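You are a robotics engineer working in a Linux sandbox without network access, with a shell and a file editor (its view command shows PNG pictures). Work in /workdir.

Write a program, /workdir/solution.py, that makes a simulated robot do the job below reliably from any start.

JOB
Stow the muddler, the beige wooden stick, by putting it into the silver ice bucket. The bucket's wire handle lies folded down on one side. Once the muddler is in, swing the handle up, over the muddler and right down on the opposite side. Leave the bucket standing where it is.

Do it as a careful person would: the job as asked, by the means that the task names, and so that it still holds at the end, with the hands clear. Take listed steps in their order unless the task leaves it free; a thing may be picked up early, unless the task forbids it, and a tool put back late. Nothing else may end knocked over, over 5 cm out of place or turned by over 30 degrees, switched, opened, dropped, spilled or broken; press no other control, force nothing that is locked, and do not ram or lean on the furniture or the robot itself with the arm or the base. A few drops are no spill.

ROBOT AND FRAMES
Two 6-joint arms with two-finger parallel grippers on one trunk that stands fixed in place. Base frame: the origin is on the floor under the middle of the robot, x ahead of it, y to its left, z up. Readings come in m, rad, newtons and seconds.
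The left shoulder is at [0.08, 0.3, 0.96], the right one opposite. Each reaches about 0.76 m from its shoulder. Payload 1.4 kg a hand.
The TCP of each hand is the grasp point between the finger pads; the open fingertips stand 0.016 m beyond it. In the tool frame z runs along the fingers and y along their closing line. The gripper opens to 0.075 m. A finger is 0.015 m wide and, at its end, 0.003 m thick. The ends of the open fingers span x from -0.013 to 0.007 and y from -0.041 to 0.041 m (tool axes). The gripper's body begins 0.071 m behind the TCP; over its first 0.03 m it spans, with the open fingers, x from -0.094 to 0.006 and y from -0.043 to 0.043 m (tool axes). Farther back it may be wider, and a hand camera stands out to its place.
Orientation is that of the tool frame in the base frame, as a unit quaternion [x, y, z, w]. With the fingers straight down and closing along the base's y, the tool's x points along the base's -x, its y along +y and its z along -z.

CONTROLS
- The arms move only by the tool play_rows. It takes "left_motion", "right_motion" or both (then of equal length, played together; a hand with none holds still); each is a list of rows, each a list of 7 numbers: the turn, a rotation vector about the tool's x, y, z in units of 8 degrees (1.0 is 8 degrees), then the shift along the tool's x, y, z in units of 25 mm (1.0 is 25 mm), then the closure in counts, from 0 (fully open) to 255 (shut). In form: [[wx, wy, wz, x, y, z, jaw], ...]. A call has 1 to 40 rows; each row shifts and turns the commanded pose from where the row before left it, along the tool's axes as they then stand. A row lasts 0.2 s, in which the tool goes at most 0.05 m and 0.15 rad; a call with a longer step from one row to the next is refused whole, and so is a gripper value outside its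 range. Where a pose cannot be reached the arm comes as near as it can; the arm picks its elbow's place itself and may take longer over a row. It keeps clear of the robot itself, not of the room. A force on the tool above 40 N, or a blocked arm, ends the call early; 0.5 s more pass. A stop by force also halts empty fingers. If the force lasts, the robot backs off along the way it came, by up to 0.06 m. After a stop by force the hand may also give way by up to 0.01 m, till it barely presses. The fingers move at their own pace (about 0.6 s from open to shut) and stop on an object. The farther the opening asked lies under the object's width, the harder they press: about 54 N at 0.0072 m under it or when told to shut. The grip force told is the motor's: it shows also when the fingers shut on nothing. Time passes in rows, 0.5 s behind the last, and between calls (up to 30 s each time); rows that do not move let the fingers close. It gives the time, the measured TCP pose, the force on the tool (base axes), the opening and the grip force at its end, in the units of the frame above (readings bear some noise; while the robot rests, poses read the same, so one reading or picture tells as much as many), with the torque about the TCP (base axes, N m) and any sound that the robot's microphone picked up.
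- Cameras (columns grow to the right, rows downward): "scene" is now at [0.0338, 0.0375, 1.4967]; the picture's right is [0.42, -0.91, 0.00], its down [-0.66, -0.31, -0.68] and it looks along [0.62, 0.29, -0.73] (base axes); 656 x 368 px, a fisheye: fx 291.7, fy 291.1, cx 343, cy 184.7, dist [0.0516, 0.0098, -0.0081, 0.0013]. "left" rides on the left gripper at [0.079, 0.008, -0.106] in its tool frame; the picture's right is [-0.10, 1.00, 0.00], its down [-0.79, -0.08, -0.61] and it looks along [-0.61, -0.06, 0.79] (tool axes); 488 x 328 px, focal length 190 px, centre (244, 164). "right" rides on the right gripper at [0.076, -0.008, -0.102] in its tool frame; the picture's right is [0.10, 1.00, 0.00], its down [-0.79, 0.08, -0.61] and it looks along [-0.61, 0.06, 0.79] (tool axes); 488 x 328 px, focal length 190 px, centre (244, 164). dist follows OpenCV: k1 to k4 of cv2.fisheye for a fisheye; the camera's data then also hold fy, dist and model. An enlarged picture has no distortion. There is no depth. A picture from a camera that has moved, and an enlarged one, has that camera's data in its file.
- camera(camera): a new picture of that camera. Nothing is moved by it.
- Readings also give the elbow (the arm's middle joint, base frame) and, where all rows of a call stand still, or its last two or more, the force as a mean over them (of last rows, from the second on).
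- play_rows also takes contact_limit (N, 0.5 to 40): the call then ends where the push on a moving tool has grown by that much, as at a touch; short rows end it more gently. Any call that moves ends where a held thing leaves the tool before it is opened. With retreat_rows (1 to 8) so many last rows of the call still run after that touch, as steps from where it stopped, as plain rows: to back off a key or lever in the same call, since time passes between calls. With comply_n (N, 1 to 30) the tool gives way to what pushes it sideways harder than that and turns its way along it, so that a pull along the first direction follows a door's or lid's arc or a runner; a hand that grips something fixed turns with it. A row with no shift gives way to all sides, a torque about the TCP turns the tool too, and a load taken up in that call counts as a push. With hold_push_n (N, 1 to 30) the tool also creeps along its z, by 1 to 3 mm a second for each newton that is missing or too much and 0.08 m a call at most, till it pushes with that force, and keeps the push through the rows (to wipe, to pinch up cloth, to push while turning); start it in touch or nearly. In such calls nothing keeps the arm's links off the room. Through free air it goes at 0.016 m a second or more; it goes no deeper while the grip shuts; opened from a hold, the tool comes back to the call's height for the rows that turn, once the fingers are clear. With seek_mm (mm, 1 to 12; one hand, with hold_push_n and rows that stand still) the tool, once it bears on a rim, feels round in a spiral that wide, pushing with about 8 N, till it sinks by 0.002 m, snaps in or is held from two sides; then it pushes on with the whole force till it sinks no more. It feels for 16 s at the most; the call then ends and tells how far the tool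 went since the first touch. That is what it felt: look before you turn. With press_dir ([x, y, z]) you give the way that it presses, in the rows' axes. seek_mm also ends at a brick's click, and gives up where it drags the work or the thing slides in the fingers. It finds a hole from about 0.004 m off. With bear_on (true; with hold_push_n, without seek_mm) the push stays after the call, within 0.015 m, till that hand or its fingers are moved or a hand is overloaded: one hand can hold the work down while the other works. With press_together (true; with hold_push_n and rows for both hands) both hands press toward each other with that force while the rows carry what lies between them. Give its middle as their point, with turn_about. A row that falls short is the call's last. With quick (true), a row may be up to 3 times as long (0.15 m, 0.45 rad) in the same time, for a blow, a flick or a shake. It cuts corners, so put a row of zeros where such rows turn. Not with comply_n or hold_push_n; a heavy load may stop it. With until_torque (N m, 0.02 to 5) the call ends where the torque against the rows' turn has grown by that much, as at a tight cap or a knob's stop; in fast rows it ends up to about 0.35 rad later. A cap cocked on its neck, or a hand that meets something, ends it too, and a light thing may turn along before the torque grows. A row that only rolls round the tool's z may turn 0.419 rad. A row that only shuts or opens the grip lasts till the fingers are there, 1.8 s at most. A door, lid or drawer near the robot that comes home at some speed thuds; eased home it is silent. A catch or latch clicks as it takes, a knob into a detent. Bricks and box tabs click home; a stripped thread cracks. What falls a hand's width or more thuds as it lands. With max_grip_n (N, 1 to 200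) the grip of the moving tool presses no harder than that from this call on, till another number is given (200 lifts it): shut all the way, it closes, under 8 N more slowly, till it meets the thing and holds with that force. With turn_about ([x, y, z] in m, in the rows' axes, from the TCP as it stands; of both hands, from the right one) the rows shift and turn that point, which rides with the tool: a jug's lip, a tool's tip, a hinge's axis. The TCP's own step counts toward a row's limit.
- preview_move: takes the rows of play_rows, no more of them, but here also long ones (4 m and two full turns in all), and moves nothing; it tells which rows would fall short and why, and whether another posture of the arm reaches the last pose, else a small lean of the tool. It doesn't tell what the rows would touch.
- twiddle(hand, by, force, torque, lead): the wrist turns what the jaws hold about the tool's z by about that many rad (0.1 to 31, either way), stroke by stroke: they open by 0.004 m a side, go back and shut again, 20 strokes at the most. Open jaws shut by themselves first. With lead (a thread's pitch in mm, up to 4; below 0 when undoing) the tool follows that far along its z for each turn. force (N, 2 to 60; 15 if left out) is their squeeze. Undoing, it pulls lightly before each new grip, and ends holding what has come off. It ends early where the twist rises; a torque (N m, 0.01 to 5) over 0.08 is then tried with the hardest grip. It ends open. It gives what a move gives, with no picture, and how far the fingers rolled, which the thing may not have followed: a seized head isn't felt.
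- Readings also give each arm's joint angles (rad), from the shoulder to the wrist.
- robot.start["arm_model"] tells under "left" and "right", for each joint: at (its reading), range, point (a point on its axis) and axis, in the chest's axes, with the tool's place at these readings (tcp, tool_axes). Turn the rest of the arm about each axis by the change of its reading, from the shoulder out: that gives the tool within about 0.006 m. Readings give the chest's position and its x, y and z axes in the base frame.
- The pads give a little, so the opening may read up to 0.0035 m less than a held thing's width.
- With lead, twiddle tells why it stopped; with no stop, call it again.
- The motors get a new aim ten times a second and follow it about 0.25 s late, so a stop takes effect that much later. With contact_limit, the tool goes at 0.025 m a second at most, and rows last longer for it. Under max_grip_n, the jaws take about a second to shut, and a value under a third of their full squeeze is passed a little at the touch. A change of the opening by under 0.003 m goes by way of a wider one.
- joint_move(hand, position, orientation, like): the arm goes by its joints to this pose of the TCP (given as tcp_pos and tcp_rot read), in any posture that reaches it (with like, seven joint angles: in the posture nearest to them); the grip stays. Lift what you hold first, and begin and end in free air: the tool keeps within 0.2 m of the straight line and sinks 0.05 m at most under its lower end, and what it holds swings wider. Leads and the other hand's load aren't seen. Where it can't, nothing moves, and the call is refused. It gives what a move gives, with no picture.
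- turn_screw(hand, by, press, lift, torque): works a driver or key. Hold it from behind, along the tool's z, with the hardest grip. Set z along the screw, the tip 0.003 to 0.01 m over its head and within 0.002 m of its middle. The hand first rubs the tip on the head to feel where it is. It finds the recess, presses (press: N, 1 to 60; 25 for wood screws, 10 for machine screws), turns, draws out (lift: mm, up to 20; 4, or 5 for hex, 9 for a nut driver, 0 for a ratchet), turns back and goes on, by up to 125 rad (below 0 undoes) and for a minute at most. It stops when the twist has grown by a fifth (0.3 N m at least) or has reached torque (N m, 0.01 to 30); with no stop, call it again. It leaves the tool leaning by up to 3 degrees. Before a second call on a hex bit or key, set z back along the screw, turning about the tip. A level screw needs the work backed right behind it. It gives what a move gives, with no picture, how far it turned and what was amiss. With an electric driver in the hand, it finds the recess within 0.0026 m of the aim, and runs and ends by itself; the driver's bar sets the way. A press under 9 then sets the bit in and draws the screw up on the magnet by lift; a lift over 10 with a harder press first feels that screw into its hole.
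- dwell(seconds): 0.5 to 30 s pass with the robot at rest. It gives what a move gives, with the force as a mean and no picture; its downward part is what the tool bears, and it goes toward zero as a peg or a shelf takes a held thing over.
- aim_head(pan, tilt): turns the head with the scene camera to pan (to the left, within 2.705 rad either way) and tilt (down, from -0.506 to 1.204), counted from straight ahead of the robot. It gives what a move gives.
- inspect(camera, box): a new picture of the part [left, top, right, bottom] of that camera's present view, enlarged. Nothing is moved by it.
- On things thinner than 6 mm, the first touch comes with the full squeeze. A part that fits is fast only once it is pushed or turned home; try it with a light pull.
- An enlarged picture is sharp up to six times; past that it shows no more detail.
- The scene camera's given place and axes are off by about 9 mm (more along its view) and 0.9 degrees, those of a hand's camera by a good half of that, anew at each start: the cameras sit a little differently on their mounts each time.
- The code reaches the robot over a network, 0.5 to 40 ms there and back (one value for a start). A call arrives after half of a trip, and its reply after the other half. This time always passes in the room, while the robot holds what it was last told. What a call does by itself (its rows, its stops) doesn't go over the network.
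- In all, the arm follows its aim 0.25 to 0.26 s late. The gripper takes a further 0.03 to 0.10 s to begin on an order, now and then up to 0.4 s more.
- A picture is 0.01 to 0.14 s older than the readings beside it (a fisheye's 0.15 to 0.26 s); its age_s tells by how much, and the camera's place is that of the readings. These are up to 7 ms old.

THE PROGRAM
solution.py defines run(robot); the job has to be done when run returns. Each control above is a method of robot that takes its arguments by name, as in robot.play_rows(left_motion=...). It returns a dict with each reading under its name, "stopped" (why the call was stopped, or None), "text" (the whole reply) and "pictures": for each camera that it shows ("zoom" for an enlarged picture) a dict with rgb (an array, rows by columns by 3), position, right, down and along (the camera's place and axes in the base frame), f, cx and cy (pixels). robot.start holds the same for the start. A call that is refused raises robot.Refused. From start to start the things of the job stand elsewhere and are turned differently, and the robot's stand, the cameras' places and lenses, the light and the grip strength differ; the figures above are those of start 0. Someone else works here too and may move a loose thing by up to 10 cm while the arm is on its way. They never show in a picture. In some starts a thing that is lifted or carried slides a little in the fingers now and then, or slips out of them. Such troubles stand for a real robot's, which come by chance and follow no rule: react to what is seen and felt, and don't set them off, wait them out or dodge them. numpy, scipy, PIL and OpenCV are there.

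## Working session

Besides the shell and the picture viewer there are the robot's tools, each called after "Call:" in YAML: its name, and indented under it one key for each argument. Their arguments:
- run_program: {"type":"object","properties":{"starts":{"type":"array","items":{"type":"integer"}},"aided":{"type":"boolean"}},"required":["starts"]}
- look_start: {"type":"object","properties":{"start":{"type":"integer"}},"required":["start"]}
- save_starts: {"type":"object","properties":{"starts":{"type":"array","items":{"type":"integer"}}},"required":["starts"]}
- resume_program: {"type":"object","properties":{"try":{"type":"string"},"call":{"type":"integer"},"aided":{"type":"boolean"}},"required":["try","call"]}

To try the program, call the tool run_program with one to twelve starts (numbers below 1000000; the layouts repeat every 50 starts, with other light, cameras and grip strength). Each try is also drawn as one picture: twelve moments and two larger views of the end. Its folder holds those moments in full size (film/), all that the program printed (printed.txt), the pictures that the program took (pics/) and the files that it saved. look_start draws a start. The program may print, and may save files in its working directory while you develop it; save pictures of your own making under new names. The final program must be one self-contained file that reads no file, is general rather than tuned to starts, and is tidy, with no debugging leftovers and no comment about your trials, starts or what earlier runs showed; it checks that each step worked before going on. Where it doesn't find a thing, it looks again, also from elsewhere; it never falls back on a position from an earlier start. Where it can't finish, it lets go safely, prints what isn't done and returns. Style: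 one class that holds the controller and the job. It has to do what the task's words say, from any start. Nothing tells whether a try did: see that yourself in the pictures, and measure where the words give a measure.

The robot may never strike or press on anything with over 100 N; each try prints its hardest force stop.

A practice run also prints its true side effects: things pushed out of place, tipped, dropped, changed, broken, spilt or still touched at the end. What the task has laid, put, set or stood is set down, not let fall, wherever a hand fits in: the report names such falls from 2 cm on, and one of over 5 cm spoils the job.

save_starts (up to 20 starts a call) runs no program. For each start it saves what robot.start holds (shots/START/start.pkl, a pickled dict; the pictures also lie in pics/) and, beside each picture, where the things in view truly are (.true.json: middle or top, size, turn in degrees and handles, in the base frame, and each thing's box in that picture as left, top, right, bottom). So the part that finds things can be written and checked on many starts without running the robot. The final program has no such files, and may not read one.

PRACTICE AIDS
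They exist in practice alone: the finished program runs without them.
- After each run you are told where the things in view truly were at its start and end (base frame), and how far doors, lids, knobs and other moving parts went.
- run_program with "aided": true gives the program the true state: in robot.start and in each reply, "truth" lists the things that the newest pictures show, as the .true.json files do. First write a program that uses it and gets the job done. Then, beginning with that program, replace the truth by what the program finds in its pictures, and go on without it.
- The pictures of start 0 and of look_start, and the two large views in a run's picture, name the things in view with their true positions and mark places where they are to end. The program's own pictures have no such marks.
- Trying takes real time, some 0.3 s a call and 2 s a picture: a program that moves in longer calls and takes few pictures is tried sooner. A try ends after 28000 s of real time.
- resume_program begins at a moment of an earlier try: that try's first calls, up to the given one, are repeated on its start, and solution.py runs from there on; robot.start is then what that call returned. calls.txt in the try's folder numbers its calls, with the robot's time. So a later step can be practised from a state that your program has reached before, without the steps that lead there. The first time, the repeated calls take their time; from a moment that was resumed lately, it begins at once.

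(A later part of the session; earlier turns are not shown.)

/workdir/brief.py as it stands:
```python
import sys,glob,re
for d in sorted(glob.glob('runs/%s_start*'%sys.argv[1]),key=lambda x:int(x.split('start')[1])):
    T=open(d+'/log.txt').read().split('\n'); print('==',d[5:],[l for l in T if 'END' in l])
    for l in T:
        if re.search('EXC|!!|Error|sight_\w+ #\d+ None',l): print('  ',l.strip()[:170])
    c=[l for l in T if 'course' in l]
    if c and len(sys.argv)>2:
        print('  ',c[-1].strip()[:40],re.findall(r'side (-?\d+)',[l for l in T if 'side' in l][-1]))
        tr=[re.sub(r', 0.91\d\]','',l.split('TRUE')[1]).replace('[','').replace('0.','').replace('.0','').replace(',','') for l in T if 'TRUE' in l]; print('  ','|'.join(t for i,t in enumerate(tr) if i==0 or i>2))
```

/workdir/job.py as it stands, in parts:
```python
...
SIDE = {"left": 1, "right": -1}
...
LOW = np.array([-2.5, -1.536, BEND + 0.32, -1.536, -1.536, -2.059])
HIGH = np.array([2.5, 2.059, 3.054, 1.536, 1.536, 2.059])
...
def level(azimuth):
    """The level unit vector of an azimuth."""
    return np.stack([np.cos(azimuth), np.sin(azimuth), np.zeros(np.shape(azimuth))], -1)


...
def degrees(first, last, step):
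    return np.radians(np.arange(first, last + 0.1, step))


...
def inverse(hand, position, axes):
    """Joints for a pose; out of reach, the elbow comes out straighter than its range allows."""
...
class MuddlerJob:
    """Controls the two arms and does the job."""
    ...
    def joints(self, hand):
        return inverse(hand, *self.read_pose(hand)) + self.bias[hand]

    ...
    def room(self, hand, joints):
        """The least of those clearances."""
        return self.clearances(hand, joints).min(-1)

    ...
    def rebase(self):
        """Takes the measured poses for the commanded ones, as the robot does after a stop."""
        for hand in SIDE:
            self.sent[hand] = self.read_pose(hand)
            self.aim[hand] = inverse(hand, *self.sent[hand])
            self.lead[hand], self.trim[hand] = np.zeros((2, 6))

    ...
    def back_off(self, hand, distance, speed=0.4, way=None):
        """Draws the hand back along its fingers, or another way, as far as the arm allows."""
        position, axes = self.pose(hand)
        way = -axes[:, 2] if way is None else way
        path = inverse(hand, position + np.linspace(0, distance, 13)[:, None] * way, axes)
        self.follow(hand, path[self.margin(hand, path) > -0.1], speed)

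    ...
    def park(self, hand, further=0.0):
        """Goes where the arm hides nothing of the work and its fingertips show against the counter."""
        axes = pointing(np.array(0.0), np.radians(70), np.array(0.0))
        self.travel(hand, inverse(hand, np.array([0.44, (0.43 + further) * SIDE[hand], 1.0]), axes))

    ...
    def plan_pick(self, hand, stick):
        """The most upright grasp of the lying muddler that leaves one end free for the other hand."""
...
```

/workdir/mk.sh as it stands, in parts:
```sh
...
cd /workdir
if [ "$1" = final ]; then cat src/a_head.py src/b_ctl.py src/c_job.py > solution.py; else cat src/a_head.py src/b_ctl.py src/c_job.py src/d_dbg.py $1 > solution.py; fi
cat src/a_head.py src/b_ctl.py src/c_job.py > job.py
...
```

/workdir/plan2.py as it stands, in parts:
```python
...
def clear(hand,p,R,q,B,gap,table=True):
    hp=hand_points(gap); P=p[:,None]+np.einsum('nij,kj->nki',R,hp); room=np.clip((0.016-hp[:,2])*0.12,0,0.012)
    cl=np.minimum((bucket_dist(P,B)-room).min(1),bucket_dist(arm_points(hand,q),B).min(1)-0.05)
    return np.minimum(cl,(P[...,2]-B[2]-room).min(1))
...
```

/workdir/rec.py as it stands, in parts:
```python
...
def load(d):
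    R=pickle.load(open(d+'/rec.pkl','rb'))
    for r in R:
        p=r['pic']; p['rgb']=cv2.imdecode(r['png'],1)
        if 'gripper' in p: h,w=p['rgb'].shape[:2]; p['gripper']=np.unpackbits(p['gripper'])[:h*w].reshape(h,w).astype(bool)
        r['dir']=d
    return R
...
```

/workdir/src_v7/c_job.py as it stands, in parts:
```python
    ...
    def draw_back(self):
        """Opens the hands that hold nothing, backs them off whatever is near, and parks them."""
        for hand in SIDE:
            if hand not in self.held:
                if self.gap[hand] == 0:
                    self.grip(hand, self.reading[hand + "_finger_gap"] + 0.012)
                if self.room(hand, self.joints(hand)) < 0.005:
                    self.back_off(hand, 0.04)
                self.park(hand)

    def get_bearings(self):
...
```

```bash
cd /workdir; tail -4 runs/054_start331/calls.txt; tail -3 runs/056_start331/calls.txt; python3 - <<'E'
from PIL import Image
F=['054_start331/pics/%03d_right.png'%n for n in (58,83,108,131,135)]
W=Image.new('RGB',(360*5,360))
for k,f in enumerate(F): W.paste(Image.open('runs/'+f).crop((154,90,334,270)).resize((360,360),Image.BICUBIC),(360*k,0))
W.save('o.png')
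E
python3 -W ignore - <<'E'
from job import *
np.set_printoptions(precision=3,suppress=True)
p=np.array([0.6045,-0.1022,1.0131]); A=Rotation.from_quat([-0.564,0.448,0.136,0.68]).as_matrix()
J=inverse('right',p-np.linspace(0,.045,4)[:,None]*A[:,2],A); print(J, np.minimum(J-LOW,HIGH-J).min(-1))
E
```

```text
117 282.5 s play_rows
118 282.5 s camera
119 284.6 s play_rows
120 286.8 s play_rows
118 282.1 s camera
119 284.4 s play_rows
120 285.9 s play_rows
[[ 0.143  0.546  1.796 -0.706  0.953 -0.756]
 [ 0.115  0.517  1.839 -0.717  0.98  -0.759]
 [ 0.087  0.489  1.88  -0.727  1.009 -0.762]
 [ 0.057  0.463  1.918 -0.735  1.039 -0.767]] [0.583 0.556 0.527 0.497]
```

View /workdir/o.png

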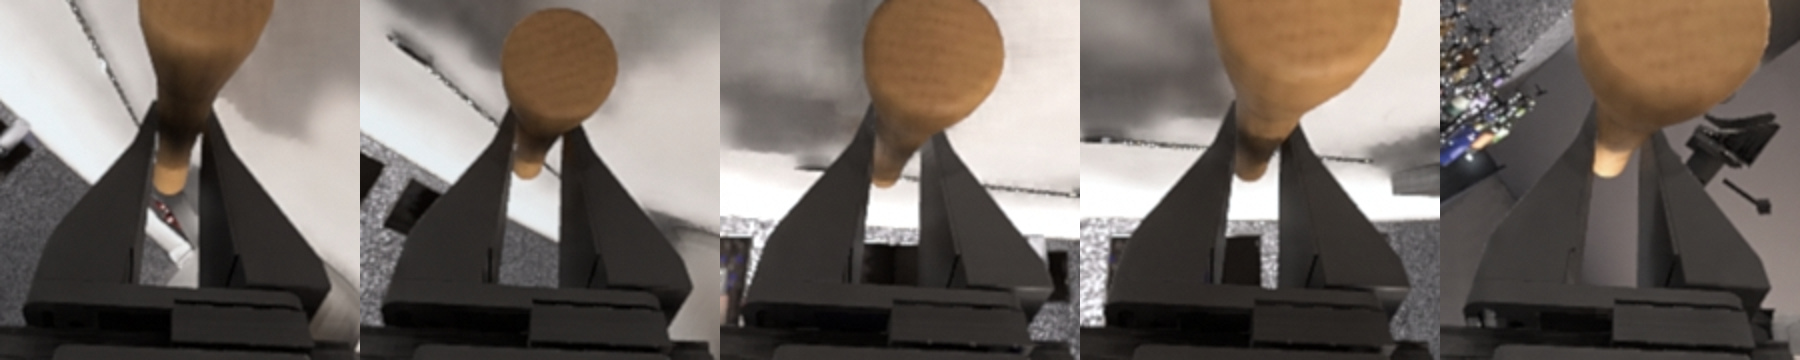

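```bash
cd /workdir; cat > slips.py <<'E'
import glob,re,numpy as np
rows=[]
for d in sorted(glob.glob('runs/0[3-9]*_start*/log.txt')):
    T=open(d).read()
    for part in T.split('> pick (')[1:]:
        head=re.split(r'> put_in|> stow',part)[0]
        first=head.split('< pick')[0]
        pl=re.findall(r'plan_pick #\d+ \([\d.]+, \((.*?)\)\)',first); g=re.findall(r"\(0,\), ([\d.]+)",first)
        h=re.search(r'check_hold #\d+ None \(\[(.*?)\], \[(.*?)\]\)',first)
        if not pl or not g or float(g[-1])<0.011: continue
        _,st,sl,ti=map(float,pl[-1].split(',')); depth=np.nan
        if h:
            m,a=(np.array(x.split(),float) for x in h.groups()); c=np.array([[0.006,0,0.016],[-0.005,0,0.016]])
            n=np.array([a[2],0,-a[0]]); n*=np.sign(n[2]+1e-9); depth=((c-m)@n).max()*1000
        slip=bool(re.search('left the tool|slipped',head.split('sight_stick')[0] if not h else re.split(r"grip #\d+ None \('left', \(0,\)",head)[0]))
        rows.append((d.split('/')[1].replace('_start','_'),slip,round(np.degrees(sl)),round(np.degrees(ti)),round(st*1000),round(float(g[-1])*1000,1),round(float(depth),1)))
print(len(rows)); 
for r in rows:
    if r[1]: print(r[0],*r[2:],end=' | ')
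ok=np.array([r[2:] for r in rows if not r[1]],float); print('\nheld: depth pct',np.nanpercentile(ok[:,4],[0,5,10,25,50,75,100]),'tilt pct',np.percentile(abs(ok[:,1]),[50,75,90,100]))
print([ (r[0],r[3],r[6]) for r in rows if not r[1] and r[6]<3.5])
E
python3 -W ignore slips.py
```

```text
102
030_21 -70 30 -20 16.8 nan | 031_17 -50 5 -40 18.0 9.3 | 032_22 -55 -10 -20 17.3 12.2 | 032_22 -55 -10 -40 18.2 nan | 037_54 -60 5 -20 17.0 nan | 037_56 -65 15 -20 17.3 9.5 | 037_56 -45 5 -40 18.0 10.6 | 039_60 -70 0 -20 17.1 nan | 046_47 -55 15 -20 16.9 10.1 | 046_47 -55 15 -20 16.6 nan | 046_74 -50 -5 -20 17.1 10.9 | 046_74 -50 -15 -40 18.2 nan | 046_74 70 -15 -40 18.9 0.7 | 046_74 -45 -20 0 17.0 nan | 046_74 -55 -25 -40 17.4 6.7 | 049_22 -60 0 -20 17.4 nan | 049_22 -60 -5 -20 17.4 13.0 | 049_55 -65 0 -20 17.4 11.0 | 
held: depth pct [-0.4    4.91   6.12   7.1    9.25  10.975 15.2  ] tilt pct [10.   16.25 25.   40.  ]
[('039_75', -40, -0.4)]
```

```bash
cd /workdir; python3 - <<'E'
def sub(p,a,b):
    s=open(p).read(); assert s.count(a)==1,(p,a,s.count(a)); open(p,'w').write(s.replace(a,b))
sub('src/c_job.py','''                if self.room(hand, self.joints(hand)) < 0.005:
                    self.back_off(hand, 0.04)
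                self.park(hand)
''','''                if self.room(hand, self.joints(hand)) < (0.025 if self.held else 0.005):
                    self.back_off(hand, 0.045)
                try:
                    self.park(hand)
                except RuntimeError:
                    self.back_off(hand, 0.03)
                    self.park(hand)
''')
E
cat > src/x_over.py <<'E'

# harness: a setback just after the taker has come astride, after it has shut, and after the giver has opened
_ho, _gr, STAGE, HO = MuddlerJob.hand_over, MuddlerJob.grip, [0], []
def ho(s, giver, slant):
    HO.append(giver)
    try: return _ho(s, giver, slant)
    finally: HO.clear()
def gr(s, hand, gap, *a):
    def fail(): STAGE[0] += 1; s.rebase(); s.adrift.update(SIDE); raise RuntimeError("harness %d" % STAGE[0])
    if HO and STAGE[0] == 0 and gap == 0: fail()
    _gr(s, hand, gap, *a)
    if HO and (STAGE[0] == 1 and gap == 0 or STAGE[0] == 2 and hand == HO[0]): fail()
MuddlerJob.hand_over, MuddlerJob.grip = ho, gr
E
./mk.sh src/x_over.py && echo built
```

```text
built
```

Call:
run_program:
  starts: [331,300,324]
  aided: true

```text
start 331: the program ran to its end; ended at 153 s after 100 calls; force stops 0; side effects: none; picture: runs/058_start331/film.png
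truly, at the start (base frame, m): muddler middle [0.732, -0.173, 0.834], turned -108.0 degrees; ice bucket middle [0.652, 0.087, 0.915], turned 62.0 degrees; top tool unit drawer middle [0.78, -0.222, 0.692], slid to 0.0 (shut 0.0, open 0.475); jigger middle [0.83, -0.335, 0.864], turned -90.0 degrees
truly, at the end (base frame, m): muddler middle [0.803, -0.217, 0.834], turned -100.0 degrees; ice bucket middle [0.652, 0.087, 0.915], turned 62.0 degrees; ice bucket handle middle [0.708, 0.056, 0.987], turned to 93.0 degrees (shut 93.0, open -93.0); shot glass middle [0.835, 0.43, 0.85], turned -90.0 degrees; shot glass middle [0.835, 0.51, 0.85], turned -90.0 degrees; jigger middle [0.83, -0.335, 0.864], turned -90.0 degrees; tumbler middle [0.845, -0.45, 0.866], turned -90.0 degrees
truly, parts that move: top tool unit drawer slides from 0 (shut) to 475 (open) mm: 0 at the start, 0 to 0 on the way, 0 at the end; ice bucket handle turns from 93 (shut) to -93 (open) degrees: 93 at the start, 93 to 93 on the way, 93 at the end; second tool unit drawer slides from 0 (shut) to 475 (open) mm: 0 at the start, 0 to 0 on the way, 0 at the end
Not done: the muddler is not in the bucket; the handle is not swung over (the muddler lies out of reach).

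start 300: the program ran to its end; ended at 413 s after 148 calls; force stops 0; side effects: none; picture: runs/058_start300/film.png
truly, at the start (base frame, m): muddler middle [0.555, -0.191, 0.834], turned 97.0 degrees; ice bucket middle [0.579, 0.13, 0.915], turned -50.0 degrees; ice bucket handle middle [0.53, 0.09, 0.987], turned to 93.0 degrees (shut 93.0, open -93.0); jigger middle [0.78, -0.285, 0.864], turned -90.0 degrees; top tool unit drawer middle [0.73, -0.172, 0.692], slid to 0.0 (shut 0.0, open 0.475); garnish dish middle [0.795, 0.28, 0.835], turned -88.0 degrees; tumbler middle [0.795, -0.4, 0.866], turned -90.0 degrees; shot glass middle [0.785, 0.48, 0.85], turned -90.0 degrees; bar spoon middle [0.755, -0.014, 0.824], turned -88.0 degrees
truly, at the end (base frame, m): muddler middle [0.579, 0.134, 0.901], turned 172.0 degrees; ice bucket middle [0.582, 0.137, 0.915], turned -45.0 degrees; ice bucket handle middle [0.627, 0.182, 0.987], turned to -93.0 degrees (shut 93.0, open -93.0); tumbler middle [0.795, -0.4, 0.866], turned -90.0 degrees; shot glass middle [0.785, 0.48, 0.85], turned -90.0 degrees; jigger middle [0.78, -0.285, 0.864], turned -90.0 degrees; cocktail cherry middle [0.779, 0.316, 0.833], turned -40.0 degrees; tumbler middle [0.807, -0.52, 0.866], turned -90.0 degrees; shot glass middle [0.785, 0.56, 0.85], turned -90.0 degrees; cocktail cherry middle [0.811, 0.35, 0.833], turned -90.0 degrees; cocktail cherry middle [0.779, 0.248, 0.833], turned 60.0 degrees; garnish dish middle [0.795, 0.28, 0.835], turned -88.0 degrees; tumbler middle [0.795, -0.64, 0.866], turned -90.0 degrees
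truly, parts that move: ice bucket handle turns from 93 (shut) to -93 (open) degrees: 93 at the start, -93 to 93 on the way, -93 at the end; top tool unit drawer slides from 0 (shut) to 475 (open) mm: 0 at the start, 0 to 0 on the way, 0 at the end; second tool unit drawer slides from 0 (shut) to 475 (open) mm: 0 at the start, 0 to 0 on the way, 0 at the end
Done: the muddler is in the bucket and the handle lies on the other side.

start 324: the program ran to its end; ended at 348 s after 136 calls; force stops 0; side effects: none; picture: runs/058_start324/film.png
truly, at the start (base frame, m): muddler middle [0.622, -0.088, 0.834], turned -113.0 degrees; ice bucket middle [0.568, 0.146, 0.915], turned -167.0 degrees; ice bucket handle middle [0.555, 0.208, 0.987], turned to 93.0 degrees (shut 93.0, open -93.0); jigger middle [0.78, -0.285, 0.864], turned -90.0 degrees; garnish dish middle [0.795, 0.28, 0.835], turned -88.0 degrees; top tool unit drawer middle [0.73, -0.172, 0.692], slid to 0.0 (shut 0.0, open 0.475); tumbler middle [0.795, -0.4, 0.866], turned -90.0 degrees; cocktail cherry middle [0.811, 0.282, 0.833], turned 10.0 degrees; shot glass middle [0.785, 0.48, 0.85], turned -90.0 degrees
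truly, at the end (base frame, m): muddler middle [0.565, 0.142, 0.904], turned -19.0 degrees; ice bucket middle [0.57, 0.141, 0.915], turned -170.0 degrees; ice bucket handle middle [0.582, 0.078, 0.987], turned to -93.0 degrees (shut 93.0, open -93.0); tumbler middle [0.795, -0.4, 0.866], turned -90.0 degrees; jigger middle [0.78, -0.285, 0.864], turned -90.0 degrees; shot glass middle [0.785, 0.48, 0.85], turned -90.0 degrees; tumbler middle [0.807, -0.52, 0.866], turned -90.0 degrees; cocktail cherry middle [0.779, 0.316, 0.833], turned -40.0 degrees; shot glass middle [0.785, 0.56, 0.85], turned -90.0 degrees; cocktail cherry middle [0.811, 0.35, 0.833], turned -90.0 degrees; garnish dish middle [0.795, 0.28, 0.835], turned -88.0 degrees; tumbler middle [0.795, -0.64, 0.866], turned -90.0 degrees; cocktail cherry middle [0.811, 0.282, 0.833], turned 10.0 degrees
truly, parts that move: ice bucket handle turns from 93 (shut) to -93 (open) degrees: 93 at the start, -93 to 93 on the way, -93 at the end; top tool unit drawer slides from 0 (shut) to 475 (open) mm: 0 at the start, 0 to 0 on the way, 0 at the end; second tool unit drawer slides from 0 (shut) to 475 (open) mm: 0 at the start, 0 to 0 on the way, 0 at the end; third tool unit drawer slides from 0 (shut) to 475 (open) mm: 0 at the start, 0 to 0 on the way, 0 at the end
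Done: the muddler is in the bucket and the handle lies on the other side.
```

```bash
cd /workdir; R=$(ls runs | tail -1 | cut -c1-3); echo $R; python3 -W ignore brief.py $R | cut -c1-140
```

```text
058
== 058_start300 [' END t 412.3 calls 148']
   - sight_lying #31 None ('true', ([0.504, -0.146, 0.834], 101.0, 36), [0.0, 0.0]) 0.0s
   EXC stow RuntimeError('the muddler could not be picked up') 990
   EXC stow RuntimeError('no free way for the left arm') 730
   EXC stow RuntimeError('harness 1') 1476
   EXC stow RuntimeError('harness 2') 1476
   EXC stow RuntimeError('harness 3') 1476
== 058_start324 [' END t 347.1 calls 136']
   EXC stow RuntimeError('harness 1') 1476
   EXC stow RuntimeError('harness 2') 1476
   EXC stow RuntimeError('harness 3') 1476
== 058_start331 [' END t 153.4 calls 100']
   - sight_lying #33 None ('true', ([0.803, -0.217, 0.834], -100.0, 36), [0.0, 0.0]) 0.1s
   EXC stow RuntimeError('the muddler could not be picked up') 990
   EXC stow RuntimeError('the muddler lies out of reach') 976
   EXC stow RuntimeError('the muddler lies out of reach') 976
   EXC stow RuntimeError('the muddler lies out of reach') 976
   EXC stow RuntimeError('the muddler lies out of reach') 976
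   EXC stow RuntimeError('the muddler lies out of reach') 976
   EXC stow RuntimeError('the muddler lies out of reach') 976
   EXC stow RuntimeError('the muddler lies out of reach') 976
   EXC stow RuntimeError('the muddler lies out of reach') 976
   EXC stow RuntimeError('the muddler lies out of reach') 976
   EXC stow RuntimeError('the muddler lies out of reach') 976
   EXC stow RuntimeError('the muddler lies out of reach') 976
   EXC stow RuntimeError('the muddler lies out of reach') 976
   EXC stow RuntimeError('the muddler lies out of reach') 976
```

```bash
cd /workdir; cat > moved.py <<'E'
import glob,re,numpy as np
M=[];n=0;I={}
for d in sorted(glob.glob('runs/*_start*/log.txt')):
    T=open(d).read(); part=re.split(r"\(0, 5\)|\(0,\)",T)[0]
    P=[tuple(map(float,m)) for m in re.findall(r"'true', \(\[([-\d.]+), ([-\d.]+), 0.83\d\], ([-\d.]+)",part)]
    if not P: continue
    n+=1; I[int(d.split('start')[1].split('/')[0])%50]=P[0]
    if np.hypot(P[0][0]-P[-1][0],P[0][1]-P[-1][1])>0.03: M.append((*P[0][:2],*P[-1]))
M=np.array(M); print(n,'runs',len(M),'moved'); 
print(M[np.argsort(-M[:,2])[:8]]); D=M[:,2:4]-M[:,:2]
print('dist',np.percentile(np.hypot(*D.T),[0,25,50,75,100]).round(3),'azimuth',np.histogram(np.degrees(np.arctan2(D[:,1],D[:,0])),bins=range(-180,181,45))[0])
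print('initial x',np.sort([v[0] for v in I.values()])[-12:],len(I))
E
python3 moved.py; cat > reachmap.py <<'E'
from job import *
import job,pickle,sys
class R: 
    start=pickle.load(open('shots/0/start.pkl','rb')); Refused=ValueError
j=MuddlerJob(R); j.state[-2:]=0.652,0.087
for edge in (0.53,9):
    j.edge=edge; print('edge',edge)
    for x in (0.74,0.76,0.78,0.79,0.80,0.81,0.82,0.83):
        print(x,' '.join(''.join('#' if np.isfinite(j.plan_pick('right',(np.array([x,y,0.833]),level(np.radians(a))))[0]) else '.' for a in range(0,180,15)) for y in (-0.12,-0.22,-0.32)))
E
ls shots | head -3; python3 -W ignore reachmap.py; grep -n "edge" runs/058_start331/log.txt | head -2; cat src/x_reach.py | head -24
```

```text
116 runs 30 moved
[[ 7.32e-01 -1.73e-01  8.03e-01 -2.17e-01 -1.00e+02]
 [ 6.69e-01 -1.95e-01  7.61e-01 -1.77e-01  7.40e+01]
 [ 6.79e-01 -2.41e-01  7.39e-01 -2.27e-01 -1.77e+02]
 [ 6.93e-01 -2.04e-01  7.38e-01 -1.41e-01  9.50e+01]
 [ 6.79e-01 -2.41e-01  7.25e-01 -2.91e-01 -1.78e+02]
 [ 6.68e-01 -2.30e-01  7.10e-01 -1.85e-01 -1.16e+02]
 [ 6.68e-01 -1.71e-01  7.03e-01 -9.90e-02 -1.26e+02]
 [ 5.81e-01 -1.99e-01  6.70e-01 -2.35e-01 -6.90e+01]]
dist [0.05  0.062 0.076 0.084 0.097] azimuth [1 4 8 2 4 6 3 2]
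initial x [0.668 0.668 0.669 0.674 0.676 0.679 0.688 0.689 0.692 0.693 0.695 0.732] 43
0
1
10
edge 0.53
0.74 ############ ############ ############
0.76 ############ ############ ############
0.78 #.#####.#### ############ ############
0.79 #.####...### ######.##### .#####.#####
0.8 #.####...### ######..#### .#####.#####
0.81 #.###....### .####...#### .####...####
0.82 ...##.....## ..###...#### .####...####
0.83 ...#......## ..##.....### .###.....###
edge 9
0.74 ############ ############ ############
0.76 ############ ############ ############
0.78 #.#####.#### ############ ############
0.79 #.####...### ############ .###########
0.8 #.####...### ######..#### .#####.#####
0.81 #.####...### .#####..#### .#####.#####
0.82 ...##.....## ..####..#### .####...####
0.83 ...##.....## ..###....### .####...####


def run(robot):
    job = MuddlerJob(Spy(robot)); JOB.append(job)
    job.state[-2:] = 0.58, 0.13
    job.edge = 0.49
    def show(tag, h):
        (p, a), (s, b) = job.pose(h), job.aimed(h)
        print(tag, (1000 * (p - s)).round(), np.degrees(Rotation.from_matrix(b.T @ a).as_rotvec()).round(1), job.reading["t"], job.reading["stopped"], job.reading[h + "_finger_gap"])
    for h in SIDE:
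        job.park(h); show("parked", h)
        job.grip(h, 0.03)
        V = job.viewpoints(h)
        p, a = job.sent[h]
        job.sent[h] = p + [0, 0, 0.02], a @ Rotation.from_rotvec([0.04, 0.04, 0]).as_matrix()
        job.park(h, 0.05); show("corrupt", h)
        job.adrift.add(h)
        job.travel(h, V[len(V) // 2]); show("anchored", h); print(job.reading["text"][:200])
        job.travel(h, V[0]); show("next", h)
        job.adrift.add(h)
        job.park(h); show("anchored", h)
        job.travel(h, V[-1]); show("next", h)
        job.park(h); show("next", h)
```

```bash
cd /workdir; ls; cat mk.sh; wc -l src/*.py; diff -r src src_v7 | head -80
```

```text
__pycache__
brief.py
cal.py
close.py
corr.py
down.py
exp.py
final_v5.py
final_v6.py
final_v7.py
fits.pkl
foot.py
free.pkl
free.py
gather.py
grav.py
hf.py
hf2.py
hf3.py
hf4.py
ice.py
inside.png
inside.py
inside2.py
job.py
job_old.py
kal.py
kin.py
lagfit.py
lagsim.py
look13.py
look13b.py
mk.sh
mont.py
mot.py
moved.py
o.png
o.txt
o1.txt
o2.txt
off.py
ov.py
pics
plan.py
plan2.py
plan3.py
probe.py
reachmap.py
rec.py
replay.py
runs
sd.py
shift3.py
shots
side.pkl
sides.py
sideview.py
slips.py
solution.py
src
src_v1
src_v2
src_v3
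src_v4
src_v5
src_v6
src_v7
start0
summ.py
t.py
trav.py
travs.py
views.pkl
vis.py
#!/bin/bash
cd /workdir
if [ "$1" = final ]; then cat src/a_head.py src/b_ctl.py src/c_job.py > solution.py; else cat src/a_head.py src/b_ctl.py src/c_job.py src/d_dbg.py $1 > solution.py; fi
cat src/a_head.py src/b_ctl.py src/c_job.py > job.py
python3 -m py_compile solution.py
  507 src/a_head.py
  398 src/b_ctl.py
  458 src/c_job.py
  104 src/d_dbg.py
   17 src/x_ice.py
   13 src/x_over.py
   34 src/x_pick.py
   38 src/x_probe.py
   23 src/x_reach.py
   12 src/x_rel.py
   23 src/x_see.py
   22 src/x_side.py
 1649 total
diff -r src/c_job.py src_v7/c_job.py
361,367c361,363
<                 if self.room(hand, self.joints(hand)) < (0.025 if self.held else 0.005):
<                     self.back_off(hand, 0.045)
<                 try:
<                     self.park(hand)
<                 except RuntimeError:
<                     self.back_off(hand, 0.03)
<                     self.park(hand)
---
>                 if self.room(hand, self.joints(hand)) < 0.005:
>                     self.back_off(hand, 0.04)
>                 self.park(hand)
Only in src: x_over.py
```

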